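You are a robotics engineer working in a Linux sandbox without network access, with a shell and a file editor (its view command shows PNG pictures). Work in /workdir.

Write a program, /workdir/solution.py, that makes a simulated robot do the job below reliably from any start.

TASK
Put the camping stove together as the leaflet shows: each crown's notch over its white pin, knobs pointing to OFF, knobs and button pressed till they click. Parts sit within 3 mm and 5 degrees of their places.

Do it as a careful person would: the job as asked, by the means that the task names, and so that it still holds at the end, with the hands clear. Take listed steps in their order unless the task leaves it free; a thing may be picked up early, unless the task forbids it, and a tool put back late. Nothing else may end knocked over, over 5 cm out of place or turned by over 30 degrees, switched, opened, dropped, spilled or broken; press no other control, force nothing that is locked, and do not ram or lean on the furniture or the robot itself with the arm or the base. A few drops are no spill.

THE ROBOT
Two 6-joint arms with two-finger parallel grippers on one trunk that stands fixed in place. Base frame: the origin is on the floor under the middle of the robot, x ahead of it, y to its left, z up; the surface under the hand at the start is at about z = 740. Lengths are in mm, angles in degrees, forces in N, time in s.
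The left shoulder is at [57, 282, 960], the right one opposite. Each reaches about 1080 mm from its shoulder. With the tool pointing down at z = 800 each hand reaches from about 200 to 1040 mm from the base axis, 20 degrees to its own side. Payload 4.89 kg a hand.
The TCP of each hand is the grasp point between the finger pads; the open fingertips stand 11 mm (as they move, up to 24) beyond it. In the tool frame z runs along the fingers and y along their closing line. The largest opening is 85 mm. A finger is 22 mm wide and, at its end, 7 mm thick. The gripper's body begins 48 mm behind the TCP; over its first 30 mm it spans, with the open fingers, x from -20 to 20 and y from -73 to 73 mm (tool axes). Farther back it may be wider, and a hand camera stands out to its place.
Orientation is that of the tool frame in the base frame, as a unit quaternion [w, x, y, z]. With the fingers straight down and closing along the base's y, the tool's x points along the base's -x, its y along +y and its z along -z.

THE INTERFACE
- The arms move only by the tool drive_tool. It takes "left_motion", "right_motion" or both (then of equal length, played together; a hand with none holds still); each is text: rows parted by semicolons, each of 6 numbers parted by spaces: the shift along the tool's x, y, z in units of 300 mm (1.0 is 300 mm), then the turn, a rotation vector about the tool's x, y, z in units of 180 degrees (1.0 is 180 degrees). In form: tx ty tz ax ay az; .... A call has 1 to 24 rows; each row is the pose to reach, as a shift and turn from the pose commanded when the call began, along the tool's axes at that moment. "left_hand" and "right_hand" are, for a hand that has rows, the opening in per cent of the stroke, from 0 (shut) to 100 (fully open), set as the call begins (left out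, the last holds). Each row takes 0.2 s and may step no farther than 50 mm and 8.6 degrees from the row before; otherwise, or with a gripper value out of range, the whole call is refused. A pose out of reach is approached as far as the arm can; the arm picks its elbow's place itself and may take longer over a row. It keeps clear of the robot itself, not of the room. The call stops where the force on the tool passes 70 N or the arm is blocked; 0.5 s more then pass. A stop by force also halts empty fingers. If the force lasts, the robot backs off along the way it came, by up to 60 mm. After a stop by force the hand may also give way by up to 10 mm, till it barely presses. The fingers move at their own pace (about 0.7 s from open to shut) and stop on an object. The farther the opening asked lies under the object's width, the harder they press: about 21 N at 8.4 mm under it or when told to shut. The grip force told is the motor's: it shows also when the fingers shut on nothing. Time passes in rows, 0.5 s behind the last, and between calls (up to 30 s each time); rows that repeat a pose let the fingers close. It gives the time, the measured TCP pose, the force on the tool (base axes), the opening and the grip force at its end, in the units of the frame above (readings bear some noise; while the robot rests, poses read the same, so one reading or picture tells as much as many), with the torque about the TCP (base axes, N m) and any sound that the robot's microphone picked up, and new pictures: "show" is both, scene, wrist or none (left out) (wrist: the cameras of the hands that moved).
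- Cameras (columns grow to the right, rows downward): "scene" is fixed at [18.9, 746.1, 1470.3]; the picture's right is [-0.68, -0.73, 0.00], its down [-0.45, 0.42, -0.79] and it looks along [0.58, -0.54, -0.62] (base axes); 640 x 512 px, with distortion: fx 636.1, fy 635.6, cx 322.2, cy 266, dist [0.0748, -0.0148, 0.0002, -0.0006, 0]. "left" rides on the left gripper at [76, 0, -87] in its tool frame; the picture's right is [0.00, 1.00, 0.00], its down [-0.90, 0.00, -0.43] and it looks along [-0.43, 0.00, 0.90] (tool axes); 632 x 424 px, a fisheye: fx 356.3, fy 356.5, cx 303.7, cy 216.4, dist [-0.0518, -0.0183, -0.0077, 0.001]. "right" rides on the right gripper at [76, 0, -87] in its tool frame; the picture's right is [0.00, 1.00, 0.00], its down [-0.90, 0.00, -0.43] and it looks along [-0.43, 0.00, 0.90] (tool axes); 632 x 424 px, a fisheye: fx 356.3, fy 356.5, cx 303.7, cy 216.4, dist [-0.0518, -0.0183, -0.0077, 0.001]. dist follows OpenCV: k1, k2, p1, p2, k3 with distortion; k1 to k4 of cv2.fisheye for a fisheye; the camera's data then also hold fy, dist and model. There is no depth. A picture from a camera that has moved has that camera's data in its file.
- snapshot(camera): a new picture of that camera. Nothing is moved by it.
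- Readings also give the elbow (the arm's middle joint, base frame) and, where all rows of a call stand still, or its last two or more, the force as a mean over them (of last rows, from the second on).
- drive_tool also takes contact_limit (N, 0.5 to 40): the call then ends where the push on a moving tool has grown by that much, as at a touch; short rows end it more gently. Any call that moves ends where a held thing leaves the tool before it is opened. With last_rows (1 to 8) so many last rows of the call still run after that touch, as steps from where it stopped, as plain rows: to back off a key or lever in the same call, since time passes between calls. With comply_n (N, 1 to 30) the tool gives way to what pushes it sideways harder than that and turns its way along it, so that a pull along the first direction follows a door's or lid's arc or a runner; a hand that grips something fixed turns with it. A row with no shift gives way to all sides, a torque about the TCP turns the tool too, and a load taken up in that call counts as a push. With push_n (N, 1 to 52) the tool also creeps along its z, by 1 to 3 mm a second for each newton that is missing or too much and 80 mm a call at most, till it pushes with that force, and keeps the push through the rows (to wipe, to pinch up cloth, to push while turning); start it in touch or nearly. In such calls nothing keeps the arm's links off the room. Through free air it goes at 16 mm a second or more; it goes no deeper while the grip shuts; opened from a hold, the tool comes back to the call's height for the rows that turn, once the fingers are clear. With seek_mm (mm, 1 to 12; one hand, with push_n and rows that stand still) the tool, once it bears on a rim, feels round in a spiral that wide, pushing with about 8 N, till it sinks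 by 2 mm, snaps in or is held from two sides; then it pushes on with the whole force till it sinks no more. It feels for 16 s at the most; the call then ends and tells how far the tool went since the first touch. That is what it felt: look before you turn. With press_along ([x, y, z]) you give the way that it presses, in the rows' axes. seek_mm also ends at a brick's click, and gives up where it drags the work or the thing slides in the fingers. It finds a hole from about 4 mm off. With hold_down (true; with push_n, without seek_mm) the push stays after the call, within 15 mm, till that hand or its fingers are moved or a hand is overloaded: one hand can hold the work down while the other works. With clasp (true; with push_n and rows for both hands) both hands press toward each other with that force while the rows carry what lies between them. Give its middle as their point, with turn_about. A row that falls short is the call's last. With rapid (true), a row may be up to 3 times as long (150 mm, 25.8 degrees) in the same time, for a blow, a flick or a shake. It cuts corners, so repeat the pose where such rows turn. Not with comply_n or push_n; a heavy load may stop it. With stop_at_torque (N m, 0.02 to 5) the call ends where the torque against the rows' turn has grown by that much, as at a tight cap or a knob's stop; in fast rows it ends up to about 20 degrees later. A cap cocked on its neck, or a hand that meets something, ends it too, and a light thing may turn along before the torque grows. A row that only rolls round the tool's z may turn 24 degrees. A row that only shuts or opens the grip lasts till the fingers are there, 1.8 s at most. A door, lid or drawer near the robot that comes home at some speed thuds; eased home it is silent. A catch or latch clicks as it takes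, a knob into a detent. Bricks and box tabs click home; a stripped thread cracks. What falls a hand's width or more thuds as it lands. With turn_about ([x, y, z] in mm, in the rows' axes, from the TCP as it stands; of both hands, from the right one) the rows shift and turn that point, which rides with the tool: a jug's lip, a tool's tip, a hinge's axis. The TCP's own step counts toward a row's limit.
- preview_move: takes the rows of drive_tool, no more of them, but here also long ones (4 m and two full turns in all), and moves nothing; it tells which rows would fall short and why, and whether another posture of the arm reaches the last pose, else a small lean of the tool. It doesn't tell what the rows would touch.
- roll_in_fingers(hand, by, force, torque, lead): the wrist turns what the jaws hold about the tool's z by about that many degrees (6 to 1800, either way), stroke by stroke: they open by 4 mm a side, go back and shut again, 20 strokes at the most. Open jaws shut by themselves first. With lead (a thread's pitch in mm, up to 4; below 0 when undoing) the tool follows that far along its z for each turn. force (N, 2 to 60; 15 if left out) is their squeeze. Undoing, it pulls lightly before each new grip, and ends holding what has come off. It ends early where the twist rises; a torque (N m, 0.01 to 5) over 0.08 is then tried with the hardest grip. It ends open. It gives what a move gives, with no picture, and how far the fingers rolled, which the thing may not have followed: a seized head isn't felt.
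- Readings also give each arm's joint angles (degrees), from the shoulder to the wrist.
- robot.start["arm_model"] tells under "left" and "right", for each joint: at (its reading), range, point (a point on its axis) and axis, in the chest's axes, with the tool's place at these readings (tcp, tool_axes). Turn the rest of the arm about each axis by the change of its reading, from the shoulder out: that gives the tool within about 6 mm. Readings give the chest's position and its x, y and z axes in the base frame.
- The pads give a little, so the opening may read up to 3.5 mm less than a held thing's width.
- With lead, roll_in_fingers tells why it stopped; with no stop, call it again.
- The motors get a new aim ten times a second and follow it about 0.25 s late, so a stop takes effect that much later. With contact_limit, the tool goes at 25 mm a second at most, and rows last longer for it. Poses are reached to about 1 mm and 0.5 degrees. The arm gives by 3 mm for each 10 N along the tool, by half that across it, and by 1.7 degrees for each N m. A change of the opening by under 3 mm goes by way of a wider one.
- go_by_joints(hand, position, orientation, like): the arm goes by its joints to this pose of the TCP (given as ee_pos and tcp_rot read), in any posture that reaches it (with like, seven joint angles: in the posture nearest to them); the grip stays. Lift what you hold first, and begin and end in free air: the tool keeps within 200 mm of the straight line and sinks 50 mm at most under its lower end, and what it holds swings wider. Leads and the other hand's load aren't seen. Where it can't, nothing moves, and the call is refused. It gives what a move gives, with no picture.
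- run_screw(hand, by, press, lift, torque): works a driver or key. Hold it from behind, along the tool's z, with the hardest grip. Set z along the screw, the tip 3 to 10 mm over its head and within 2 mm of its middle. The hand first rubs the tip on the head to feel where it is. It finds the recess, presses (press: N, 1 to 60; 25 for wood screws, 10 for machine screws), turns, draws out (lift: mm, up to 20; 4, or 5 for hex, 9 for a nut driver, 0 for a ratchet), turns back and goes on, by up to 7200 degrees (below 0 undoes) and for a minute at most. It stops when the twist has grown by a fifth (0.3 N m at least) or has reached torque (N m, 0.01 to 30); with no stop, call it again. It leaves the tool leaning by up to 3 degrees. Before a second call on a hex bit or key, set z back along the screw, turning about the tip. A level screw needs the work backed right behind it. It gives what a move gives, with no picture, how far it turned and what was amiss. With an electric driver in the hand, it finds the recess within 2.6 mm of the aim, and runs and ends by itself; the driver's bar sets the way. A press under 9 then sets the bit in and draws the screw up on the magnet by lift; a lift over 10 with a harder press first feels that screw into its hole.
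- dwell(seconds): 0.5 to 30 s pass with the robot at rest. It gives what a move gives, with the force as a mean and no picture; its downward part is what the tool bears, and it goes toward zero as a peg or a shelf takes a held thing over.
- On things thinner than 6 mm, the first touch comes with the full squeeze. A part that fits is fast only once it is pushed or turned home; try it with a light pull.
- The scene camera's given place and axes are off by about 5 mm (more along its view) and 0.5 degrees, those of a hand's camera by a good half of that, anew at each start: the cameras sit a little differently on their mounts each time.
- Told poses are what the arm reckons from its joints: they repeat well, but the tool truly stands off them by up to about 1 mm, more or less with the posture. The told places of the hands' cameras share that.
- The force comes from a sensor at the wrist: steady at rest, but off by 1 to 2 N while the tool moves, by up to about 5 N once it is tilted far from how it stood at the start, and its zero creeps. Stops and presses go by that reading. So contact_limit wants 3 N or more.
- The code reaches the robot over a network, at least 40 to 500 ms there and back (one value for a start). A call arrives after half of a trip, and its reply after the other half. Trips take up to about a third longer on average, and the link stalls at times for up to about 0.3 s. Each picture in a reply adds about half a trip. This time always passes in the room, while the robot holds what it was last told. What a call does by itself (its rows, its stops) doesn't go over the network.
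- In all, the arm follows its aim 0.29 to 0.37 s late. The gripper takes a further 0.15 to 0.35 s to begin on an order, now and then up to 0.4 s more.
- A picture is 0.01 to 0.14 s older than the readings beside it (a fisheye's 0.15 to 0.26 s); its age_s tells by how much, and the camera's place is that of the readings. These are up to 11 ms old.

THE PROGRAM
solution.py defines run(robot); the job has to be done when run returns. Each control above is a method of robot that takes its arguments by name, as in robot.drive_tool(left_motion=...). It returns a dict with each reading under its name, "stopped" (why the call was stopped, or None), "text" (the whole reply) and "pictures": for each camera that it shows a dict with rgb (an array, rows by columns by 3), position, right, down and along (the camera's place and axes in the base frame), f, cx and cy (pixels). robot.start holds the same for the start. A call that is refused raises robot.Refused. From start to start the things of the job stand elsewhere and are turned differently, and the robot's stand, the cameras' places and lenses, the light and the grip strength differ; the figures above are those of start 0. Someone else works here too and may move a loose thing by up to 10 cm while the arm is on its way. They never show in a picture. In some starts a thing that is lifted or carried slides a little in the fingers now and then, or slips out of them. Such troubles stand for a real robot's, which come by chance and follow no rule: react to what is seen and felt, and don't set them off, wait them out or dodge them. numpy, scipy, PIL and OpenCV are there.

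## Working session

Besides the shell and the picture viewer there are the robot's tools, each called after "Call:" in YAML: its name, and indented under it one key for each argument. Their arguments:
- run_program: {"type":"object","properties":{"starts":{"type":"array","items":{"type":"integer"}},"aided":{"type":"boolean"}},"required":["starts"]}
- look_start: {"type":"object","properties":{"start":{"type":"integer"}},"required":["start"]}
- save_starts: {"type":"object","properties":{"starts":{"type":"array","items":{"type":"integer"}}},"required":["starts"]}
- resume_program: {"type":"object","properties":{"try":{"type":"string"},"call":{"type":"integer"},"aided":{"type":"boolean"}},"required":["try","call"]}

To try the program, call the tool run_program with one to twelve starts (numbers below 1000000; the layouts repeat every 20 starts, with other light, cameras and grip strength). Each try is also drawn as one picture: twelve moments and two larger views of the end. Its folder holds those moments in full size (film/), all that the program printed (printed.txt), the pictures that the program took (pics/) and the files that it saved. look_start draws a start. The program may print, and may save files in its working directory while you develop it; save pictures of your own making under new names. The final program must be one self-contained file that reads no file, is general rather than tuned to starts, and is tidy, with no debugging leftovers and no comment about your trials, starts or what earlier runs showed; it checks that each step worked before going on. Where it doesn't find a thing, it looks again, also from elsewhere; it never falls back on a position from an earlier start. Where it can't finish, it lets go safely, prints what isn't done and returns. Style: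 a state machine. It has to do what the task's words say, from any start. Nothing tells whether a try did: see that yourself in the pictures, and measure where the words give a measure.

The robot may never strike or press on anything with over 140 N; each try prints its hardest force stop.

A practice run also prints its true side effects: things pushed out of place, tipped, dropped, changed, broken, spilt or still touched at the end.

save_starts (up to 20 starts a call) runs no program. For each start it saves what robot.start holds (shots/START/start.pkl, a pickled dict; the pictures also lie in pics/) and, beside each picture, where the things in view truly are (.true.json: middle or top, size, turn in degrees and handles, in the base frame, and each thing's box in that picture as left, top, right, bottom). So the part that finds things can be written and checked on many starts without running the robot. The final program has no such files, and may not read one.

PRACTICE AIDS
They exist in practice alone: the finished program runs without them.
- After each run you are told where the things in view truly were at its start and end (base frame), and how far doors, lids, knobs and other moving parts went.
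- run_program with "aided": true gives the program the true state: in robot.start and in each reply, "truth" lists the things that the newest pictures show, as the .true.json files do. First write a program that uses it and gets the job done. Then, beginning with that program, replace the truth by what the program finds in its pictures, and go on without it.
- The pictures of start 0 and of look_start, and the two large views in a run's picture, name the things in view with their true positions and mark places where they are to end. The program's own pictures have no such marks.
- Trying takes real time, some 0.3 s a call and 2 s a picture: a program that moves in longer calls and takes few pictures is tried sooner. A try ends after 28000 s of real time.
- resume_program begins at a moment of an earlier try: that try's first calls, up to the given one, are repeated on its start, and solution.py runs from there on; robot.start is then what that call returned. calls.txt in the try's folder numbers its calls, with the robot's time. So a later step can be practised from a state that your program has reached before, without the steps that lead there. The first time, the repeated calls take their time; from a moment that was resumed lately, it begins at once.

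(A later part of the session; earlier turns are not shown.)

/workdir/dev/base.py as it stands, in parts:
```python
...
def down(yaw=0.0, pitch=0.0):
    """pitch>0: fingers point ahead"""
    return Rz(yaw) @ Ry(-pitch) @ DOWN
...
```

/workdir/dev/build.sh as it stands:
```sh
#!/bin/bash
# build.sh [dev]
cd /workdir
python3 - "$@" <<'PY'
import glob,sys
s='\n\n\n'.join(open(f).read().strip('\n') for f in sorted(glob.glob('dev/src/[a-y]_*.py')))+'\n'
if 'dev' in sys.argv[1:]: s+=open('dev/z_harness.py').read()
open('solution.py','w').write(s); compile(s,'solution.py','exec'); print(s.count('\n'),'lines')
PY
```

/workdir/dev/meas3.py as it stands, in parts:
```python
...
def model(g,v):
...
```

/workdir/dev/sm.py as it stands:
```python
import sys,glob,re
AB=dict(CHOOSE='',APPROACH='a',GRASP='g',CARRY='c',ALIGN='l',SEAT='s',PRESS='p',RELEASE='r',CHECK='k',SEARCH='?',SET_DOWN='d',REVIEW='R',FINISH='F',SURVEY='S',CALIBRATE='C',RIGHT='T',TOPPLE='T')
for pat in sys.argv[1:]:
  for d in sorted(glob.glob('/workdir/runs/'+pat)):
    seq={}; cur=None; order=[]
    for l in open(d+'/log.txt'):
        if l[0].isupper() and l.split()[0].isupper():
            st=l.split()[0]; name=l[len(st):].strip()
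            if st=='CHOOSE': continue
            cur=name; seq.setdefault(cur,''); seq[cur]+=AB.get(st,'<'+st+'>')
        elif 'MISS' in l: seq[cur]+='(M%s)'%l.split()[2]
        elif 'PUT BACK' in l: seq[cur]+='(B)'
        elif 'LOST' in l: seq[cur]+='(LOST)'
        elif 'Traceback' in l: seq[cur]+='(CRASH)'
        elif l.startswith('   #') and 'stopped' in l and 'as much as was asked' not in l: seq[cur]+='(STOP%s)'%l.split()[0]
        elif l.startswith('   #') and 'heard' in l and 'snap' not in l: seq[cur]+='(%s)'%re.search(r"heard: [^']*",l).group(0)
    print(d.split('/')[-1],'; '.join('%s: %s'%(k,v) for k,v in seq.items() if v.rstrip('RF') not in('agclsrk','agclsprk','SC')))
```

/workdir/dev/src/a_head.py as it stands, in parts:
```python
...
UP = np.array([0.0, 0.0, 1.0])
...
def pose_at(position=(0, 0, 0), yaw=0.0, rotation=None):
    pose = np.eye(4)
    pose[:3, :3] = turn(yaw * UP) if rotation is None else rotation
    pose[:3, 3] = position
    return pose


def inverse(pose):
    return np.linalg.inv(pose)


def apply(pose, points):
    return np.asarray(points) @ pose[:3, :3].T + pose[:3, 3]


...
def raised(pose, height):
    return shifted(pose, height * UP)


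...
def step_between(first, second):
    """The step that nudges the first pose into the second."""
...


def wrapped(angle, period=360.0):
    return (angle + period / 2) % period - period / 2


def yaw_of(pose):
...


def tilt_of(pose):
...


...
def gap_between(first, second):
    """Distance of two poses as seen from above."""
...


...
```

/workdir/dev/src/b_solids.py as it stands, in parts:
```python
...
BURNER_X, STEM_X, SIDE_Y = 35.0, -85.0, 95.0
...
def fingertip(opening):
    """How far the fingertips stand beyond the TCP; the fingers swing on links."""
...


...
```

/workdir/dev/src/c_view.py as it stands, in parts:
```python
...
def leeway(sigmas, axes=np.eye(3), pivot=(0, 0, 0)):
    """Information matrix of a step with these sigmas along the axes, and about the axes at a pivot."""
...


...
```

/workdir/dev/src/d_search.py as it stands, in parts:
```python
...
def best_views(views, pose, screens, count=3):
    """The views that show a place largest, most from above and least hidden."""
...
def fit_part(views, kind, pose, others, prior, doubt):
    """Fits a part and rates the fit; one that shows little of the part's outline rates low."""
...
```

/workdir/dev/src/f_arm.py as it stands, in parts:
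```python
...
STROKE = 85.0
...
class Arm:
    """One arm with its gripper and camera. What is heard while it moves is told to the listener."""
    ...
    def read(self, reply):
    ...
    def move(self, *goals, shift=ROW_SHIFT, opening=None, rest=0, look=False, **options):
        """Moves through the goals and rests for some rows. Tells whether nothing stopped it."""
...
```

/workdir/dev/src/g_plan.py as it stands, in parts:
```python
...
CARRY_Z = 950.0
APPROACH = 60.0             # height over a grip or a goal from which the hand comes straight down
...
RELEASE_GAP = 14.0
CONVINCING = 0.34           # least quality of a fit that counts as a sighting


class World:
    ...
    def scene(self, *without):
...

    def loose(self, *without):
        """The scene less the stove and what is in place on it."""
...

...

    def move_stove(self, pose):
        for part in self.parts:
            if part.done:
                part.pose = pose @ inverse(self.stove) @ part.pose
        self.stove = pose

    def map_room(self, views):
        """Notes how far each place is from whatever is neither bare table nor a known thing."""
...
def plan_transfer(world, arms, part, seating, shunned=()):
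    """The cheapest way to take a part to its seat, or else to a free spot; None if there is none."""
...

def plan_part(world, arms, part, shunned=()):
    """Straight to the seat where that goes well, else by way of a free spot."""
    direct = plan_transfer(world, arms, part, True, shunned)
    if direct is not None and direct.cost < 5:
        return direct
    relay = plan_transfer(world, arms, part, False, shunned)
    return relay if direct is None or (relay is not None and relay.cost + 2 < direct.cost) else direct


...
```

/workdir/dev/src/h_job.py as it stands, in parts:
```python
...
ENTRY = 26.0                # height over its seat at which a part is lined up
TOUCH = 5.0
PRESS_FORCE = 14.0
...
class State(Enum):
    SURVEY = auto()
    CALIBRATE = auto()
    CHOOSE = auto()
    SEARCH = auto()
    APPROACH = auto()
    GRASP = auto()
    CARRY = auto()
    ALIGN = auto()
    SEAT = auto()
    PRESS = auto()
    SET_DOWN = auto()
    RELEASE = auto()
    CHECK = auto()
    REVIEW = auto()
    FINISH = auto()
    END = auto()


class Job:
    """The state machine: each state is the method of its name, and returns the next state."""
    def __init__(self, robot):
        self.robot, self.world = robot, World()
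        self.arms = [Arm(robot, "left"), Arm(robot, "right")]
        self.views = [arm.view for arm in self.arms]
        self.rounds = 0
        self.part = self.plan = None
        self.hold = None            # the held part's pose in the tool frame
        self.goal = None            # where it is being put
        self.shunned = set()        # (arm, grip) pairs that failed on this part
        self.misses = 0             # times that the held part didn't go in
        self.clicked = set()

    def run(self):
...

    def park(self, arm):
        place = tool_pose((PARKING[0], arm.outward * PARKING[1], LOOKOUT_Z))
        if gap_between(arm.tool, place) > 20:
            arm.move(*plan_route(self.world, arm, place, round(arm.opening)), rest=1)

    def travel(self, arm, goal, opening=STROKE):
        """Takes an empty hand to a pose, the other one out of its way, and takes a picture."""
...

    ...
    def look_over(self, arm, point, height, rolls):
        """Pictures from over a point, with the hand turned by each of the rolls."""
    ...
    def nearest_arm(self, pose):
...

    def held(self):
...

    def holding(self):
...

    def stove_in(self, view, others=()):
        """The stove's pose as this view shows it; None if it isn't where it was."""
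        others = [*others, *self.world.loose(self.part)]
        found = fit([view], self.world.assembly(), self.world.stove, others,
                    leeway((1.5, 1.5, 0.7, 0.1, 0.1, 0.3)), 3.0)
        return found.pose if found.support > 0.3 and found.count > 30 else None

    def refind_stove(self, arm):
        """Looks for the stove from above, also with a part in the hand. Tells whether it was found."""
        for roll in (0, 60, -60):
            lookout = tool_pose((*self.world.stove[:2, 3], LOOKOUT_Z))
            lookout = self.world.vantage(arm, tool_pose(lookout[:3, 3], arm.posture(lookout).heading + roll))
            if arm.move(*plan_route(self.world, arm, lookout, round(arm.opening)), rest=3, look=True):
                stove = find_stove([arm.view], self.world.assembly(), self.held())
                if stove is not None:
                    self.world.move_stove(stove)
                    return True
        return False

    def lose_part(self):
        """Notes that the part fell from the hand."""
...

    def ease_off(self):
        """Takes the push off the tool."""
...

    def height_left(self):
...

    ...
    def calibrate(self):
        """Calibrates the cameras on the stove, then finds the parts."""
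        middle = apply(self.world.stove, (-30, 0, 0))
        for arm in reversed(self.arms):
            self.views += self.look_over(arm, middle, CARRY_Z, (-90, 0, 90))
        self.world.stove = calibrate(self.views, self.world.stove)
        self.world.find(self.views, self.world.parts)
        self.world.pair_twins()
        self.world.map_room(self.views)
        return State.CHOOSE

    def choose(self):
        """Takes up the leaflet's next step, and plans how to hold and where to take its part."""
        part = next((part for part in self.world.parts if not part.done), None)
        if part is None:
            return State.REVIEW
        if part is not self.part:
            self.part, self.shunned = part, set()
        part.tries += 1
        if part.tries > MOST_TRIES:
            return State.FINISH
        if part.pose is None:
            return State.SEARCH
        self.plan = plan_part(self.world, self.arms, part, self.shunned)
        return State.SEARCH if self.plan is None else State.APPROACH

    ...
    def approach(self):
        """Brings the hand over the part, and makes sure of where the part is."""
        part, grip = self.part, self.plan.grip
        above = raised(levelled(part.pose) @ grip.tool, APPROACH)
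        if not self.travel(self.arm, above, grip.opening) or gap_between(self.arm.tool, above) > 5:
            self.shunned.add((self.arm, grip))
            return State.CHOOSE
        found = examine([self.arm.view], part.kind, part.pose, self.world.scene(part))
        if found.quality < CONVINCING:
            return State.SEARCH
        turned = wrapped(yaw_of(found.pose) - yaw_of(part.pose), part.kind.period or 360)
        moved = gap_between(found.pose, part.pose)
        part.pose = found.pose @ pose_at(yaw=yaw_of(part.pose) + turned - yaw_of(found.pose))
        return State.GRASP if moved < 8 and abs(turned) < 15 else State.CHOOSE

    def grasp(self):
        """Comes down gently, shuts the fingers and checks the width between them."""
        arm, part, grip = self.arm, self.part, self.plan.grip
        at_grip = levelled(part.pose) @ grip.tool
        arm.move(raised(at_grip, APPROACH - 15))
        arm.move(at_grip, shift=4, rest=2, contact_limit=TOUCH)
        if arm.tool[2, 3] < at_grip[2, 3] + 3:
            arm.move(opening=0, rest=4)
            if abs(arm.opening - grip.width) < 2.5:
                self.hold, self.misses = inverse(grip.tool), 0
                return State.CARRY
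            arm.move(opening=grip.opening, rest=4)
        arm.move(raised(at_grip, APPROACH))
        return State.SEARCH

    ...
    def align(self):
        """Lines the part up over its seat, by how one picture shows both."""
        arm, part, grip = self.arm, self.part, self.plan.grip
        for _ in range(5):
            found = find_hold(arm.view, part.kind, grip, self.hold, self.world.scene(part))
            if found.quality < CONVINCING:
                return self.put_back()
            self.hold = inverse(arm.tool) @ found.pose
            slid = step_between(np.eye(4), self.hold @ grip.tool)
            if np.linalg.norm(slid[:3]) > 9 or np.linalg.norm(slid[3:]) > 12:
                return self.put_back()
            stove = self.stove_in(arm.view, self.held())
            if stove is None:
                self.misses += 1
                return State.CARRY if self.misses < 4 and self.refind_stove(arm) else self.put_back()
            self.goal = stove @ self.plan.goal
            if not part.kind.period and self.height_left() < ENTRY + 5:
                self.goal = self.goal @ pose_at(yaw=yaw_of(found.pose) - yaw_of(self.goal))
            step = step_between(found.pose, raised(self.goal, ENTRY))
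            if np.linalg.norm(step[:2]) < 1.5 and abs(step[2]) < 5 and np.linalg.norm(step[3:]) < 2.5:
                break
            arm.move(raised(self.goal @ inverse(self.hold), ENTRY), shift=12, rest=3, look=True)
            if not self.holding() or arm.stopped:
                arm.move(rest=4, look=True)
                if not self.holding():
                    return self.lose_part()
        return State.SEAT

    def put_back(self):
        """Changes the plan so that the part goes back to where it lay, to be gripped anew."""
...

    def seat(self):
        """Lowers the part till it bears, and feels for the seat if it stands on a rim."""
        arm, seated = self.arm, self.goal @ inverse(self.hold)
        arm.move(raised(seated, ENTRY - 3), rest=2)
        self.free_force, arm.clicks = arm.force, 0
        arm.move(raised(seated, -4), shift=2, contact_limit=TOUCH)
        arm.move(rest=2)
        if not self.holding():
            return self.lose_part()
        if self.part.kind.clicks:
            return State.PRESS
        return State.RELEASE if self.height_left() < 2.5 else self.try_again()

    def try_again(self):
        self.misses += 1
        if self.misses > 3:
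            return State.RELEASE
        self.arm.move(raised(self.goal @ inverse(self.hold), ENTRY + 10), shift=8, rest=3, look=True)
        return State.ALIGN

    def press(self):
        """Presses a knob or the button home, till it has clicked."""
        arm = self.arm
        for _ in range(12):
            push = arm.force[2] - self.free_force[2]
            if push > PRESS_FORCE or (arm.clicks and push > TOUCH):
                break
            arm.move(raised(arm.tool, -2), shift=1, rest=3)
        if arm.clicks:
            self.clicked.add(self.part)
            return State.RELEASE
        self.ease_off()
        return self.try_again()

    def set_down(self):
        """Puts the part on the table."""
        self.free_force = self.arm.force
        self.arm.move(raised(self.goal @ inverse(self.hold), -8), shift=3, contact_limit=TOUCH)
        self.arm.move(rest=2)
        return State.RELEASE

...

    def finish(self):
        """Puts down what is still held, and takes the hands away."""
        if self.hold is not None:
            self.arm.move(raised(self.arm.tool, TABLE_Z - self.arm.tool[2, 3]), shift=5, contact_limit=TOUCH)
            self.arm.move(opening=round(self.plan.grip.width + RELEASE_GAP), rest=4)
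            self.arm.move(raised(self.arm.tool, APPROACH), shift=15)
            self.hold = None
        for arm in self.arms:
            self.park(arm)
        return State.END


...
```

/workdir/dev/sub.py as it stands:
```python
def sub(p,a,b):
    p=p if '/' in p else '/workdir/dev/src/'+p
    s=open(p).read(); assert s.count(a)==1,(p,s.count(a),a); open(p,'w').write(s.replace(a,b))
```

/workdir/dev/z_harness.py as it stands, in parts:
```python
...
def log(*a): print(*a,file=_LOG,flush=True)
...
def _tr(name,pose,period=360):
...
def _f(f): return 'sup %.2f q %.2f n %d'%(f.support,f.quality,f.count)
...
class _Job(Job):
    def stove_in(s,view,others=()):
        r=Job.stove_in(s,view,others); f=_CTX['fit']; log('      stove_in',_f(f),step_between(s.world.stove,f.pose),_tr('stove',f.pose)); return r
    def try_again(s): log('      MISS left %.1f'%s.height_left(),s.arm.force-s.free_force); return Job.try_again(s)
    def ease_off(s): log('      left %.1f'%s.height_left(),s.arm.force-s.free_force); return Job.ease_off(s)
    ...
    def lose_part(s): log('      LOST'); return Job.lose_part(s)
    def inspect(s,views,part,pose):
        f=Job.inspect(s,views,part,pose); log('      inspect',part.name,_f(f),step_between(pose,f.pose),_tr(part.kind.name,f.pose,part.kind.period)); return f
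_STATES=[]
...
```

```bash
cd /workdir/dev; cat > ed3.py <<'EOF'
from sub import sub
H='h_job.py'
sub(H,'''    CHECK = auto()
''','''    CHECK = auto()
    PUSH = auto()
''')
sub(H,'''        self.arms = [Arm(robot, "left"), Arm(robot, "right")]
        self.views = [arm.view for arm in self.arms]
        self.rounds = 0
        self.part = self.plan = None
''','''        self.part = self.plan = None
        self.arms = [Arm(robot, side, self.hear) for side in ("left", "right")]
        self.views = [arm.view for arm in self.arms]
        self.rounds = self.reviews = 0
''')
sub(H,'''        self.clicked = set()
''','''        self.free_force = None      # the force reading just before a touch
''')
sub(H,'''    def park(self, arm):
''','''    def hear(self, sound):
        if self.part is not None and sound in ("snap", "click", "pop"):
            self.part.clicked = sound != "pop"

    def park(self, arm):
''')
sub(H,'''        self.world.map_room(self.views)
''','''        self.world.map_room(self.views)
        self.views.clear()
''')
sub(H,'''        part = next((part for part in self.world.parts if not part.done), None)
        if part is None:
            return State.REVIEW
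''','''        due = next((part for part in self.world.parts if not part.done), None)
        if due is None:
            return State.REVIEW
        part = self.world.topmost(due)
        part.done = False
''')
sub(H,'''        self.plan = plan_part(self.world, self.arms, part, self.shunned)
''','''        self.plan = plan_part(self.world, self.arms, part, part is due, self.shunned)
''')
sub('g_plan.py','''def plan_part(world, arms, part, shunned=()):
    """Straight to the seat where that goes well, else by way of a free spot."""
    direct = plan_transfer(world, arms, part, True, shunned)
''','''def plan_part(world, arms, part, due, shunned=()):
    """Straight to the seat if the part is due and that goes well, else to a free spot."""
    direct = plan_transfer(world, arms, part, True, shunned) if due else None
''')
sub('g_plan.py','''    def move_stove(self, pose):
''','''    def topmost(self, part):
        """The part itself, or the last of the later ones that lie over its seat."""
        later = self.parts[self.parts.index(part) + 1:]
        return [part, *(other for other in later if other.pose is not None
                        and gap_between(other.pose, part.seat(self.stove)) < 30)][-1]

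    def in_place(self, part, shift=2.6, angle=4.0):
        off = inverse(part.seat(self.stove)) @ part.pose
        turned = wrapped(yaw_of(off), part.kind.period) if part.kind.period else 0
        return np.linalg.norm(off[:3, 3]) < shift and max(tilt_of(off), abs(turned)) < angle

    def move_stove(self, pose):
''')
sub('g_plan.py','''CONVINCING = 0.34           # least quality of a fit that counts as a sighting
''','''CONVINCING = 0.38           # least quality of a fit that counts as a sighting
PLAUSIBLE = 0.24            # the same for a part that is known to be there
''')
sub(H,'''            if found.quality < CONVINCING:
                return self.put_back()
''','''            if found.quality < PLAUSIBLE:
                return self.put_back()
''')
sub(H,'''            if np.linalg.norm(slid[:3]) > 9 or np.linalg.norm(slid[3:]) > 12:''','''            if np.linalg.norm(slid[:3]) > 11 or np.linalg.norm(slid[3:]) > 14:''')
s=open('src/'+H).read()
a=s.index('    def seat(self):'); b=s.index('    def finish(self):')
s=s[:a]+'''    def seat(self):
        """Lowers the part till it bears, and checks that it has come all the way down."""
        arm, seated = self.arm, self.goal @ inverse(self.hold)
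        arm.move(raised(seated, ENTRY - 3), rest=2)
        self.free_force = arm.force
        arm.move(raised(seated, -4), shift=2, contact_limit=TOUCH)
        arm.move(rest=2)
        if not self.holding():
            return self.lose_part()
        if self.part.kind.clicks:
            return State.PRESS
        return State.RELEASE if self.height_left() < 2.5 else self.try_again()

    def try_again(self):
        """After a part has come down on a rim."""
        self.misses += 1
        if self.misses > 2 and self.height_left() < 5:
            return State.RELEASE
        self.arm.move(raised(self.goal @ inverse(self.hold), ENTRY + 10), shift=8, rest=3, look=True)
        return State.ALIGN if self.misses < 4 else self.put_back()

    def press_down(self):
        """Goes down in small steps till the part has clicked and bears, or the push is as hard as need be."""
        for _ in range(14):
            push = self.arm.force[2] - self.free_force[2]
            if push > (TOUCH if self.part.clicked else PRESS_FORCE) or not self.arm.move(
                    raised(self.arm.tool, -2), shift=1, rest=3):
                break

    def press(self):
        """Presses the held knob or button onto its stem, feeling for the hole if it stands on top."""
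        self.press_down()
        if not self.part.clicked and self.height_left() > 5 and self.misses and self.holding():
            self.ease_off()
            self.arm.move(rest=2, push_n=PRESS_FORCE - 2, seek_mm=4, press_along=list(-self.arm.tool[2, :3]))
        if not self.holding():
            return self.lose_part()
        if self.part.clicked or self.height_left() < 5:
            return State.RELEASE
        self.ease_off()
        return self.try_again()

    def set_down(self):
        """Puts the part on the table."""
        self.free_force = self.arm.force
        self.arm.move(raised(self.goal @ inverse(self.hold), -8), shift=3, contact_limit=TOUCH)
        self.arm.move(rest=2)
        return State.RELEASE

    def release(self):
        """Lets go, and rises clear of the part."""
        self.ease_off()
        held, self.hold = self.arm.tool @ self.hold, None
        self.part.pose = self.goal if self.plan.seating else pose_at((*held[:2, 3], self.goal[2, 3]), yaw_of(held))
        self.arm.move(opening=round(self.plan.grip.width + RELEASE_GAP), rest=4)
        self.arm.move(raised(self.arm.tool, APPROACH), shift=15, rest=3, look=True)
        return State.CHECK

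    def check(self):
        """Looks at how the part has come to rest; in doubt, also from two other sides."""
        part, world, views = self.part, self.world, [self.arm.view]
        expected = part.pose
        seen = self.inspect(part, views)
        if not seen or (self.plan.seating and not world.in_place(part)):
            views += self.look_over(self.arm, expected[:3, 3], expected[2, 3] + 130, (-70, 70))
            part.pose = expected
            if not self.inspect(part, views):
                return State.SEARCH
        if part.kind.clicks and not part.clicked:
            return State.PUSH if self.on_stem(part) and self.misses < 5 else State.CHOOSE
        part.done = world.in_place(part, 2.8, 4.3)
        return State.CHOOSE

    def inspect(self, part, views):
        """Measures the part's pose against the stove in the same pictures. Tells whether it was seen."""
        for view in views:
            stove = self.stove_in(view, part, [(part.kind.model, part.pose)])
            if stove is not None:
                view.tool = self.world.stove @ inverse(stove) @ view.tool
        prior = leeway((3, 3, 2, 3, 3, 5 if part.kind.period else 0.01))
        found = fit_part(views, part.kind, part.pose, self.world.scene(part), prior, 3.0)
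        if found.quality > CONVINCING:
            part.pose = found.pose
        return found.quality > CONVINCING

    def on_stem(self, part):
        lowered = copy.copy(part)
        lowered.pose = raised(part.pose, -np.clip(part.pose[2, 3] - part.seat(self.world.stove)[2, 3], 0, 8))
        return self.world.in_place(lowered, 3.0, 6.0)

    def push(self):
        """Presses a knob or button that sits on its stem home with the shut fingers."""
        arm, part = self.arm, self.part
        self.misses += 2
        facing = (part.seat(self.world.stove) @ inverse(self.world.stove) @ self.goal @ self.plan.grip.tool)[:3, :3]
        top = pose_at(apply(part.pose, part.kind.model.high[2] * UP), rotation=facing)
        on_top = top @ pose_at(-fingertip(0) * UP)
        if self.travel(arm, raised(on_top, APPROACH), 0):
            arm.move(raised(on_top, 12), shift=10, rest=2)
            self.free_force = arm.force
            arm.move(raised(on_top, -8), shift=2, contact_limit=TOUCH)
            self.press_down()
            arm.move(raised(on_top, APPROACH), shift=15)
            arm.move(opening=STROKE / 2, rest=4, look=True)
        part.pose = self.goal
        return State.CHECK

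    def review(self):
        """A last look at the whole stove; a part that is no longer in its place is done again."""
        world, views = self.world, []
        self.reviews += 1
        for y, roll in ((-SIDE_Y, -40), (SIDE_Y, 40)):
            point = apply(world.stove, (-20, y, 0))
            views += self.look_over(self.nearest_arm(pose_at(point)), point, CARRY_Z + 20, (roll, -roll))
        for part in world.parts:
            last = part.pose
            if self.inspect(part, best_views(views, last, world.scene(part))):
                part.done = world.in_place(part, 3.5, 6.0)
            part.pose = last if part.done else part.pose
        return State.FINISH if self.reviews > 2 or all(part.done for part in world.parts) else State.CHOOSE

'''+s[b:]
s=s.replace('''    def stove_in(self, view, others=()):
        """The stove's pose as this view shows it; None if it isn't where it was."""
        others = [*others, *self.world.loose(self.part)]
''','''    def stove_in(self, view, part, others):
        """The stove's pose as this view shows it; None if it isn't where it was."""
        others = [*others, *self.world.loose(part)]
''').replace('self.stove_in(arm.view, self.held())','self.stove_in(arm.view, part, self.held())')
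s=s.replace("facing = (part.seat(self.world.stove) @ inverse(self.world.stove) @ self.goal @ self.plan.grip.tool)[:3, :3]","facing = (self.goal @ self.plan.grip.tool)[:3, :3]")
open('src/'+H,'w').write(s)
Z='/workdir/dev/z_harness.py'
sub(Z,'''    def stove_in(s,view,others=()):
        r=Job.stove_in(s,view,others); f=_CTX['fit']; log(''','''    def stove_in(s,view,part,others):
        r=Job.stove_in(s,view,part,others); f=_CTX['fit']
        if _CTX['state']!='review': log(''')
sub(Z,'''_tr('stove',f.pose)); return r''','''_tr('stove',f.pose))
        return r''')
sub(Z,'''    def inspect(s,views,part,pose):
        f=Job.inspect(s,views,part,pose); log('      inspect',part.name,_f(f),step_between(pose,f.pose),_tr(part.kind.name,f.pose,part.kind.period)); return f''','''    def inspect(s,part,views):
        r=Job.inspect(s,part,views); f=_CTX['fit']; log('      inspect',part.name,len(views),_f(f),step_between(part.seat(s.world.stove),f.pose),_tr(part.kind.name,f.pose,part.kind.period)); return r''')
EOF
python3 ed3.py; sed -i "s/RIGHT='T',TOPPLE='T'/PUSH='P'/" sm.py; bash build.sh dev
```

```text
1771 lines
```

```bash
cd /workdir/dev; cat > ed4.py <<'EOF'
from sub import sub
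H='h_job.py'
sub(H,'''    def stove_in(self, view, part, others):
        """The stove's pose as this view shows it; None if it isn't where it was."""
        others = [*others, *self.world.loose(part)]
''','''    def stove_in(self, view, others=()):
        """The stove's pose as this view shows it; None if it isn't where it was."""
        others = [*others, *self.world.loose(self.part)]
''')
sub(H,'self.stove_in(arm.view, part, self.held())','self.stove_in(arm.view, self.held())')
sub(H,'''    def refind_stove(self, arm):
''','''    def anchored(self, views, others=()):
        """The views, their places corrected by how they show the stove."""
        for view in views:
            stove = self.stove_in(view, others)
            if stove is not None:
                view.tool = self.world.stove @ inverse(stove) @ view.tool
        return views

    def inspect(self, part, views):
        """Measures the pose of a part that should be about where it was put. Tells whether it was seen."""
        prior = leeway((3, 3, 2, 3, 3, 5 if part.kind.period else 0.01))
        found = fit_part(views, part.kind, part.pose, self.world.scene(part), prior, 3.0)
        if found.quality > CONVINCING:
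            part.pose = found.pose
        return found.quality > CONVINCING

    def refind_stove(self, arm):
''')
s=open('src/'+H).read()
a=s.index('    def check(self):'); b=s.index('    def push(self):')
s=s[:a]+'''    def check(self):
        """Looks at how the part has come to rest; in doubt, also from two other sides."""
        part, world, expected = self.part, self.world, self.part.pose
        solid = [(part.kind.model, expected)]
        views = self.anchored([self.arm.view], solid) if self.plan.seating else [self.arm.view]
        if not self.inspect(part, views) or (self.plan.seating and not world.in_place(part)):
            more = self.look_over(self.arm, expected[:3, 3], expected[2, 3] + 130, (-70, 70))
            part.pose = expected
            if not self.inspect(part, views + self.anchored(more, solid)):
                return State.SEARCH
        if part.kind.clicks and not part.clicked:
            return State.PUSH if self.pushes < 2 and world.in_place(part, 3.0, 6.0, 8.0) else State.CHOOSE
        part.done = world.in_place(part, 2.8, 4.3)
        return State.CHOOSE

'''+s[b:]
open('src/'+H,'w').write(s)
sub(H,'''        self.misses += 2
''','''        self.pushes += 1
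''')
sub(H,'''self.hold, self.misses = inverse(grip.tool), 0''','''self.hold, self.misses, self.pushes = inverse(grip.tool), 0, 0''')
sub(H,'''        self.free_force = None ''','''        self.pushes = 0             # times that it was pushed after letting go
        self.free_force = None ''')
sub(H,'''            views += self.look_over(self.nearest_arm(pose_at(point)), point, CARRY_Z + 20, (roll, -roll))
''','''            views += self.anchored(self.look_over(self.nearest_arm(pose_at(point)), point, CARRY_Z, (roll, -roll)))
''')
sub('g_plan.py','''    def in_place(self, part, shift=2.6, angle=4.0):
        off = inverse(part.seat(self.stove)) @ part.pose
''','''    def in_place(self, part, shift=2.5, angle=3.5, proud=0.0):
        """Whether a part is within these bounds of its seat, or stands up to so much proud of it."""
        off = inverse(part.seat(self.stove)) @ part.pose
        off[2, 3] -= np.clip(off[2, 3], 0, proud)
''')
Z='/workdir/dev/z_harness.py'
sub(Z,'''    def stove_in(s,view,part,others):
        r=Job.stove_in(s,view,part,others);''','''    def stove_in(s,view,others=()):
        r=Job.stove_in(s,view,others);''')
EOF
python3 ed4.py; bash build.sh dev
```

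```text
1773 lines
```

Call:
run_program:
  starts: [2,4,5,9,11,12,19,24]
  aided: true

```text
start 2: the program ran to its end; ended at 609 s after 177 calls; force stops 0; side effects: none; picture: runs/011_start2/film.png
truly, at the start (base frame, mm): camping stove middle [721.0, 184.0, 782.0], turned -92.0 degrees; drip dish middle [853.0, 641.0, 748.0], turned 17.0 degrees; pan support middle [584.0, 598.0, 765.0], turned 18.0 degrees; large burner crown middle [486.0, 414.0, 750.0], turned -10.0 degrees; large burner cover middle [731.0, -101.0, 747.0], turned 94.0 degrees; drip dish middle [1002.0, -160.0, 748.0], turned -73.0 degrees; pan support middle [682.0, -221.0, 765.0], turned 83.0 degrees; small burner crown middle [414.0, -70.0, 750.0], turned -46.0 degrees; small burner cover middle [819.0, 434.0, 747.0], turned -126.0 degrees; stove knob middle [462.0, 197.0, 753.0], turned 166.0 degrees; stove knob middle [800.0, -153.0, 753.0], turned -16.0 degrees; igniter button middle [862.0, -129.0, 749.0], turned -160.0 degrees; sprouting dome middle [618.0, 760.0, 758.0], turned 90.0 degrees; sprouting dome middle [693.0, 760.0, 758.0], turned 90.0 degrees; lamp post middle [808.0, 795.0, 831.0], turned -90.0 degrees
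truly, at the end (base frame, mm): camping stove middle [721.0, 184.0, 782.0], turned -92.0 degrees; drip dish middle [750.0, 278.0, 810.0], turned -16.0 degrees; pan support middle [750.0, 278.0, 827.0], turned -2.0 degrees; large burner crown middle [750.0, 277.0, 817.0], turned -93.0 degrees; large burner cover middle [750.0, 277.0, 829.0], turned 121.0 degrees; drip dish middle [743.0, 88.0, 810.0], turned -47.0 degrees; pan support middle [743.0, 88.0, 827.0], turned 88.0 degrees; small burner crown middle [743.0, 88.0, 817.0], turned -93.0 degrees; small burner cover middle [743.0, 88.0, 829.0], turned -159.0 degrees; stove knob middle [630.0, 283.0, 817.0], turned -93.0 degrees; stove knob middle [623.0, 93.0, 817.0], turned -92.0 degrees; igniter button middle [626.0, 188.0, 813.0], turned -136.0 degrees; sprouting dome middle [618.0, 760.0, 758.0], turned 90.0 degrees
The stove is put together.
calls 177 {'search': 0, 'approach': 11, 'grasp': 11, 'align': 11, 'set_down': 0}

start 4: the program ran to its end; ended at 607 s after 189 calls; force stops 0; side effects: none; picture: runs/011_start4/film.png
truly, at the start (base frame, mm): camping stove middle [534.0, 64.0, 782.0], turned 5.0 degrees; drip dish middle [939.0, 457.0, 748.0], turned -103.0 degrees; pan support middle [699.0, 471.0, 765.0], turned 47.0 degrees; large burner crown middle [802.0, 88.0, 750.0], turned -122.0 degrees; large burner cover middle [568.0, -195.0, 747.0], turned -96.0 degrees; drip dish middle [873.0, -361.0, 748.0], turned 58.0 degrees; pan support middle [692.0, -352.0, 765.0], turned -74.0 degrees; small burner crown middle [814.0, -119.0, 750.0], turned 119.0 degrees; small burner cover middle [934.0, 302.0, 747.0], turned -4.0 degrees; stove knob middle [601.0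, 291.0, 753.0], turned 88.0 degrees; stove knob middle [554.0, -307.0, 753.0], turned 143.0 degrees; igniter button middle [746.0, -187.0, 749.0], turned -153.0 degrees; sprouting dome middle [618.0, 610.0, 758.0], turned 90.0 degrees; sprouting dome middle [693.0, 610.0, 758.0], turned 90.0 degrees
truly, at the end (base frame, mm): camping stove middle [534.0, 64.0, 782.0], turned 5.0 degrees; drip dish middle [627.0, 96.0, 810.0], turned -127.0 degrees; pan support middle [627.0, 97.0, 827.0], turned 5.0 degrees; large burner crown middle [437.0, 81.0, 817.0], turned 4.0 degrees; large burner cover middle [437.0, 81.0, 829.0], turned -62.0 degrees; drip dish middle [438.0, 81.0, 810.0], turned 111.0 degrees; pan support middle [438.0, 82.0, 827.0], turned 5.0 degrees; small burner crown middle [627.0, 97.0, 817.0], turned 4.0 degrees; small burner cover middle [627.0, 97.0, 829.0], turned -30.0 degrees; stove knob middle [636.0, -23.0, 817.0], turned 4.0 degrees; stove knob middle [447.0, -38.0, 817.0], turned 5.0 degrees; igniter button middle [542.0, -31.0, 813.0], turned -135.0 degrees; sprouting dome middle [618.0, 610.0, 758.0], turned 90.0 degrees; sprouting dome middle [618.0, 685.0, 758.0], turned 90.0 degrees; sprouting dome middle [693.0, 610.0, 758.0], turned 90.0 degrees
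solution.py:490: RuntimeWarning: invalid value encountered in subtract
  & ((face[0] != face[1]) | (np.abs(behind[0] - behind[1]) > 2)))
The stove is put together.
calls 189 {'search': 1, 'approach': 12, 'grasp': 12, 'align': 11, 'set_down': 0}

start 5: the program ran to its end; ended at 607 s after 191 calls; force stops 0; side effects: none; picture: runs/011_start5/film.png
truly, at the start (base frame, mm): camping stove middle [732.0, 130.0, 782.0], turned -90.0 degrees; drip dish middle [933.0, 512.0, 748.0], turned 108.0 degrees; pan support middle [594.0, 545.0, 765.0], turned 155.0 degrees; large burner crown middle [516.0, 236.0, 750.0], turned -77.0 degrees; large burner cover middle [977.0, -168.0, 747.0], turned -17.0 degrees; drip dish middle [812.0, -310.0, 748.0], turned -170.0 degrees; pan support middle [664.0, -262.0, 765.0], turned 92.0 degrees; small burner crown middle [454.0, -142.0, 750.0], turned -173.0 degrees; small burner cover middle [751.0, 373.0, 747.0], turned -135.0 degrees; stove knob middle [793.0, 450.0, 753.0], turned -32.0 degrees; stove knob middle [542.0, -77.0, 753.0], turned -20.0 degrees; igniter button middle [935.0, -90.0, 749.0], turned 108.0 degrees; sprouting dome middle [693.0, 710.0, 758.0], turned 90.0 degrees; lamp post middle [808.0, 745.0, 831.0], turned -90.0 degrees
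truly, at the end (base frame, mm): camping stove middle [732.0, 130.0, 782.0], turned -90.0 degrees; drip dish middle [758.0, 225.0, 810.0], turned 93.0 degrees; pan support middle [758.0, 224.0, 827.0], turned 89.0 degrees; large burner crown middle [757.0, 225.0, 817.0], turned -90.0 degrees; large burner cover middle [757.0, 225.0, 829.0], turned 13.0 degrees; drip dish middle [757.0, 35.0, 810.0], turned -140.0 degrees; pan support middle [757.0, 35.0, 827.0], turned 90.0 degrees; small burner crown middle [757.0, 35.0, 817.0], turned -90.0 degrees; small burner cover middle [756.0, 35.0, 829.0], turned -132.0 degrees; stove knob middle [637.0, 225.0, 817.0], turned -90.0 degrees; stove knob middle [637.0, 35.0, 817.0], turned -90.0 degrees; igniter button middle [637.0, 130.0, 813.0], turned 120.0 degrees; sprouting dome middle [618.0, 710.0, 758.0], turned 90.0 degrees
The stove is put together.
calls 191 {'search': 1, 'approach': 12, 'grasp': 12, 'align': 11, 'set_down': 0}

start 9: the program ran to its end; ended at 591 s after 190 calls; force stops 0; side effects: none; picture: runs/011_start9/film.png
truly, at the start (base frame, mm): camping stove middle [778.0, 80.0, 782.0], turned -90.0 degrees; drip dish middle [970.0, 510.0, 748.0], turned -34.0 degrees; pan support middle [690.0, 480.0, 765.0], turned 66.0 degrees; large burner crown middle [552.0, 236.0, 750.0], turned 65.0 degrees; large burner cover middle [843.0, -206.0, 747.0], turned 85.0 degrees; drip dish middle [1002.0, -316.0, 748.0], turned -161.0 degrees; pan support middle [750.0, -359.0, 765.0], turned 167.0 degrees; small burner crown middle [558.0, -15.0, 750.0], turned 168.0 degrees; small burner cover middle [663.0, 342.0, 747.0], turned 107.0 degrees; stove knob middle [855.0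, 331.0, 753.0], turned 166.0 degrees; stove knob middle [914.0, -188.0, 753.0], turned 52.0 degrees; igniter button middle [865.0, -350.0, 749.0], turned -29.0 degrees
truly, at the end (base frame, mm): camping stove middle [778.0, 80.0, 782.0], turned -90.0 degrees; drip dish middle [803.0, 175.0, 810.0], turned -64.0 degrees; pan support middle [803.0, 175.0, 827.0], turned 0.0 degrees; large burner crown middle [803.0, 175.0, 817.0], turned -89.0 degrees; large burner cover middle [803.0, 175.0, 829.0], turned 116.0 degrees; drip dish middle [803.0, -15.0, 810.0], turned -132.0 degrees; pan support middle [803.0, -15.0, 827.0], turned 180.0 degrees; small burner crown middle [803.0, -15.0, 817.0], turned -90.0 degrees; small burner cover middle [803.0, -15.0, 829.0], turned 62.0 degrees; stove knob middle [683.0, 175.0, 817.0], turned -89.0 degrees; stove knob middle [683.0, -15.0, 817.0], turned -89.0 degrees; igniter button middle [683.0, 80.0, 813.0], turned 1.0 degrees; sprouting dome middle [668.0, 660.0, 758.0], turned 90.0 degrees
The stove is put together.
calls 190 {'search': 1, 'approach': 12, 'grasp': 12, 'align': 11, 'set_down': 0}

start 11: the program ran to its end; ended at 554 s after 189 calls; force stops 0; side effects: none; picture: runs/011_start11/film.png
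truly, at the start (base frame, mm): camping stove middle [644.0, 100.0, 782.0], turned 10.0 degrees; drip dish middle [931.0, 579.0, 748.0], turned 9.0 degrees; pan support middle [518.0, 508.0, 765.0], turned 9.0 degrees; large burner crown middle [703.0, 406.0, 750.0], turned 23.0 degrees; large burner cover middle [707.0, -139.0, 747.0], turned 98.0 degrees; drip dish middle [807.0, -264.0, 748.0], turned -172.0 degrees; pan support middle [615.0, -308.0, 765.0], turned -166.0 degrees; small burner crown middle [796.0, -157.0, 750.0], turned -69.0 degrees; small burner cover middle [880.0, 422.0, 747.0], turned 70.0 degrees; stove knob middle [815.0, 315.0, 753.0], turned 27.0 degrees; stove knob middle [933.0, -162.0, 753.0], turned 157.0 degrees; igniter button middle [546.0, -108.0, 749.0], turned 93.0 degrees; sprouting dome middle [618.0, 710.0, 758.0], turned 90.0 degrees; sprouting dome middle [693.0, 710.0, 758.0], turned 90.0 degrees
truly, at the end (base frame, mm): camping stove middle [644.0, 100.0, 782.0], turned 9.0 degrees; drip dish middle [734.0, 141.0, 810.0], turned -27.0 degrees; pan support middle [735.0, 140.0, 827.0], turned -81.0 degrees; large burner crown middle [547.0, 110.0, 817.0], turned 9.0 degrees; large burner cover middle [547.0, 110.0, 829.0], turned 123.0 degrees; drip dish middle [547.0, 109.0, 810.0], turned -131.0 degrees; pan support middle [547.0, 110.0, 827.0], turned -171.0 degrees; small burner crown middle [734.0, 141.0, 817.0], turned 10.0 degrees; small burner cover middle [734.0, 140.0, 829.0], turned 50.0 degrees; stove knob middle [566.0, -9.0, 817.0], turned 9.0 degrees; stove knob middle [754.0, 22.0, 817.0], turned 8.0 degrees; igniter button middle [660.0, 6.0, 813.0], turned 56.0 degrees; sprouting dome middle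 [618.0, 710.0, 758.0], turned 90.0 degrees
The stove is put together.
calls 189 {'search': 1, 'approach': 12, 'grasp': 12, 'align': 11, 'set_down': 0}

start 12: the program ran to its end; ended at 577 s after 185 calls; force stops 0; side effects: none; picture: runs/011_start12/film.png
truly, at the start (base frame, mm): camping stove middle [686.0, 165.0, 782.0], turned -91.0 degrees; drip dish middle [727.0, 616.0, 748.0], turned 91.0 degrees; pan support middle [437.0, 590.0, 765.0], turned 38.0 degrees; large burner crown middle [450.0, 382.0, 750.0], turned 10.0 degrees; large burner cover middle [619.0, -147.0, 747.0], turned -40.0 degrees; drip dish middle [745.0, -184.0, 748.0], turned 106.0 degrees; pan support middle [408.0, -140.0, 765.0], turned -75.0 degrees; small burner crown middle [434.0, 64.0, 750.0], turned -84.0 degrees; small burner cover middle [658.0, 468.0, 747.0], turned 55.0 degrees; stove knob middle [840.0, 464.0, 753.0], turned -106.0 degrees; stove knob middle [942.0, -140.0, 753.0], turned 172.0 degrees; igniter button middle [580.0, -257.0, 749.0], turned -76.0 degrees; sprouting dome middle [643.0, 760.0, 758.0], turned 90.0 degrees; lamp post middle [758.0, 795.0, 831.0], turned -90.0 degrees; sprouting dome middle [568.0, 760.0, 758.0], turned 90.0 degrees; post block middle [758.0, 795.0, 758.0], turned -90.0 degrees
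truly, at the end (base frame, mm): camping stove middle [685.0, 165.0, 782.0], turned -91.0 degrees; drip dish middle [712.0, 260.0, 810.0], turned 60.0 degrees; pan support middle [712.0, 260.0, 827.0], turned -1.0 degrees; large burner crown middle [712.0, 260.0, 817.0], turned -91.0 degrees; large burner cover middle [712.0, 259.0, 829.0], turned -11.0 degrees; drip dish middle [710.0, 69.0, 810.0], turned 120.0 degrees; pan support middle [709.0, 70.0, 827.0], turned -91.0 degrees; small burner crown middle [709.0, 70.0, 817.0], turned -92.0 degrees; small burner cover middle [709.0, 70.0, 829.0], turned 25.0 degrees; stove knob middle [592.0, 262.0, 817.0], turned -91.0 degrees; stove knob middle [589.0, 72.0, 817.0], turned -91.0 degrees; igniter button middle [591.0, 167.0, 813.0], turned -47.0 degrees
The stove is put together.
calls 185 {'search': 0, 'approach': 11, 'grasp': 11, 'align': 11, 'set_down': 0}

start 19: the program ran to its end; ended at 582 s after 189 calls; force stops 0; side effects: none; picture: runs/011_start19/film.png
truly, at the start (base frame, mm): camping stove middle [728.0, 130.0, 782.0], turned -90.0 degrees; drip dish middle [723.0, 569.0, 748.0], turned -90.0 degrees; pan support middle [553.0, 523.0, 765.0], turned 146.0 degrees; large burner crown middle [775.0, 447.0, 750.0], turned 17.0 degrees; large burner cover middle [532.0, 74.0, 747.0], turned -123.0 degrees; drip dish middle [801.0, -195.0, 748.0], turned -111.0 degrees; pan support middle [592.0, -252.0, 765.0], turned 11.0 degrees; small burner crown middle [491.0, -52.0, 750.0], turned 152.0 degrees; small burner cover middle [772.0, 368.0, 747.0], turned 177.0 degrees; stove knob middle [838.0, 371.0, 753.0], turned 143.0 degrees; stove knob middle [1016.0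, -141.0, 753.0], turned 111.0 degrees; igniter button middle [834.0, -95.0, 749.0], turned 175.0 degrees; sprouting dome middle [618.0, 710.0, 758.0], turned 90.0 degrees; sprouting dome middle [693.0, 710.0, 758.0], turned 90.0 degrees
truly, at the end (base frame, mm): camping stove middle [728.0, 130.0, 782.0], turned -90.0 degrees; drip dish middle [752.0, 226.0, 810.0], turned -120.0 degrees; pan support middle [753.0, 225.0, 827.0], turned 90.0 degrees; large burner crown middle [753.0, 225.0, 817.0], turned -90.0 degrees; large burner cover middle [753.0, 225.0, 829.0], turned -109.0 degrees; drip dish middle [753.0, 35.0, 810.0], turned -97.0 degrees; pan support middle [754.0, 35.0, 827.0], turned 0.0 degrees; small burner crown middle [754.0, 35.0, 817.0], turned -91.0 degrees; small burner cover middle [753.0, 35.0, 829.0], turned -168.0 degrees; stove knob middle [633.0, 225.0, 817.0], turned -91.0 degrees; stove knob middle [633.0, 35.0, 817.0], turned -90.0 degrees; igniter button middle [633.0, 130.0, 813.0], turned 161.0 degrees; sprouting dome middle [618.0, 710.0, 758.0], turned 90.0 degrees
The stove is put together.
calls 189 {'search': 0, 'approach': 12, 'grasp': 12, 'align': 11, 'set_down': 1}

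start 24: the program ran to its end; ended at 550 s after 181 calls; force stops 0; side effects: none; picture: runs/011_start24/film.png
truly, at the start (base frame, mm): camping stove middle [534.0, 64.0, 782.0], turned 5.0 degrees; drip dish middle [939.0, 457.0, 748.0], turned -103.0 degrees; pan support middle [699.0, 471.0, 765.0], turned 47.0 degrees; large burner crown middle [802.0, 88.0, 750.0], turned -122.0 degrees; large burner cover middle [568.0, -195.0, 747.0], turned -96.0 degrees; drip dish middle [873.0, -361.0, 748.0], turned 58.0 degrees; pan support middle [692.0, -352.0, 765.0], turned -74.0 degrees; small burner crown middle [814.0, -119.0, 750.0], turned 119.0 degrees; small burner cover middle [934.0, 302.0, 747.0], turned -4.0 degrees; stove knob middle [601.0, 291.0, 753.0], turned 88.0 degrees; stove knob middle [554.0, -307.0, 753.0], turned 143.0 degrees; igniter button middle [746.0, -187.0, 749.0], turned -153.0 degrees; sprouting dome middle [618.0, 610.0, 758.0], turned 90.0 degrees; sprouting dome middle [693.0, 610.0, 758.0], turned 90.0 degrees; lamp post middle [808.0, 645.0, 831.0], turned -90.0 degrees; sprouting dome middle [618.0, 685.0, 758.0], turned 90.0 degrees
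truly, at the end (base frame, mm): camping stove middle [534.0, 64.0, 782.0], turned 5.0 degrees; drip dish middle [627.0, 96.0, 810.0], turned -127.0 degrees; pan support middle [627.0, 96.0, 827.0], turned 5.0 degrees; large burner crown middle [438.0, 81.0, 817.0], turned 3.0 degrees; large burner cover middle [437.0, 81.0, 829.0], turned -62.0 degrees; drip dish middle [437.0, 81.0, 810.0], turned 108.0 degrees; pan support middle [438.0, 81.0, 827.0], turned 5.0 degrees; small burner crown middle [627.0, 97.0, 817.0], turned 5.0 degrees; small burner cover middle [627.0, 98.0, 829.0], turned -30.0 degrees; stove knob middle [636.0, -23.0, 817.0], turned 4.0 degrees; stove knob middle [447.0, -38.0, 817.0], turned 4.0 degrees; igniter button middle [542.0, -31.0, 813.0], turned -133.0 degrees; sprouting dome middle [618.0, 610.0, 758.0], turned 90.0 degrees; sprouting dome middle [618.0, 685.0, 758.0], turned 90.0 degrees; sprouting dome middle [693.0, 610.0, 758.0], turned 90.0 degrees
The stove is put together.
calls 181 {'search': 0, 'approach': 11, 'grasp': 11, 'align': 11, 'set_down': 0}
```

```bash
cd /workdir; python3 dev/sm.py '011*'; ls runs/011_start2; cat runs/011_start2/printed.txt | head; for r in runs/011*; do awk '/^REVIEW/{p=1} p&&/inspect/' $r/log.txt; done | sed -e 's/  */ /g' | python3 -c "
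import sys,re,numpy as np
D={}
for l in sys.stdin:
    m=re.match(r' inspect (.*) (\d) sup (\S+) q (\S+) n (\d+) \[(.*?)\]',l); D.setdefault(m[1],[]).append([float(m[2]),float(m[4]),*map(float,m[6].split())])
np.set_printoptions(precision=2,suppress=True,linewidth=200)
for k,v in D.items():
    v=np.array(v); print(k,'views',v[:,0].min(),'q',v[:,1],'xy',np.hypot(v[:,2],v[:,3]).max().round(1),'z',abs(v[:,4]).max(),'tilt',np.hypot(v[:,5],v[:,6]).max().round(1),'yaw',abs(v[:,7]).max())
"
```

```text
011_start11 large crown: agc(STOP#51)(LOST)?agclsrk
011_start12 
011_start19 right knob: agcdrkagclsprk
011_start2 
011_start24 
011_start4 right knob: ag?agclsprk
011_start5 small cover: ag?agclsrk
011_start9 right drip dish: ag?agclsrk
calls.txt
film
film.png
log.txt
meta.pkl
pics
printed.txt
solution.py
The stove is put together.
calls 177 {'search': 0, 'approach': 11, 'grasp': 11, 'align': 11, 'set_down': 0}
left drip dish views 0.0 q [0.   0.   0.   0.   0.   0.   0.   0.55] xy 1.3 z 0.9 tilt 1.8 yaw 59.8
right drip dish views 3.0 q [0.66 0.62 0.65 0.62 0.65 0.63 0.57 0.58] xy 1.0 z 0.8 tilt 1.6 yaw 135.3
large crown views 0.0 q [0.   0.   0.45 0.   0.   0.   0.29 0.84] xy 0.7 z 0.7 tilt 0.8 yaw 2.2
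small crown views 2.0 q [0.84 0.81 0.86 0.8  0.88 0.79 0.79 0.8 ] xy 1.0 z 0.5 tilt 1.8 yaw 2.5
large cover views 2.0 q [0.84 0.73 0.73 0.74 0.85 0.83 0.67 0.75] xy 0.9 z 0.7 tilt 1.5 yaw 74.9
small cover views 2.0 q [0.81 0.85 0.89 0.85 0.86 0.83 0.86 0.88] xy 0.7 z 0.6 tilt 1.8 yaw 120.1
left pan support views 0.0 q [0.   0.   0.66 0.   0.   0.   0.   0.66] xy 1.4 z 0.6 tilt 0.3 yaw 90.0
right pan support views 3.0 q [0.72 0.71 0.72 0.72 0.73 0.67 0.69 0.73] xy 0.9 z 0.5 tilt 0.3 yaw 180.0
left knob views 2.0 q [0.87 0.83 0.81 0.81 0.89 0.9  0.8  0.76] xy 0.4 z 0.6 tilt 0.7 yaw 1.3
right knob views 2.0 q [0.9  0.83 0.85 0.79 0.88 0.87 0.76 0.86] xy 0.5 z 0.6 tilt 0.6 yaw 1.4
igniter button views 2.0 q [0.8  0.89 0.82 0.85 0.77 0.7  0.84 0.84] xy 0.4 z 0.5 tilt 1.3 yaw 135.4
```

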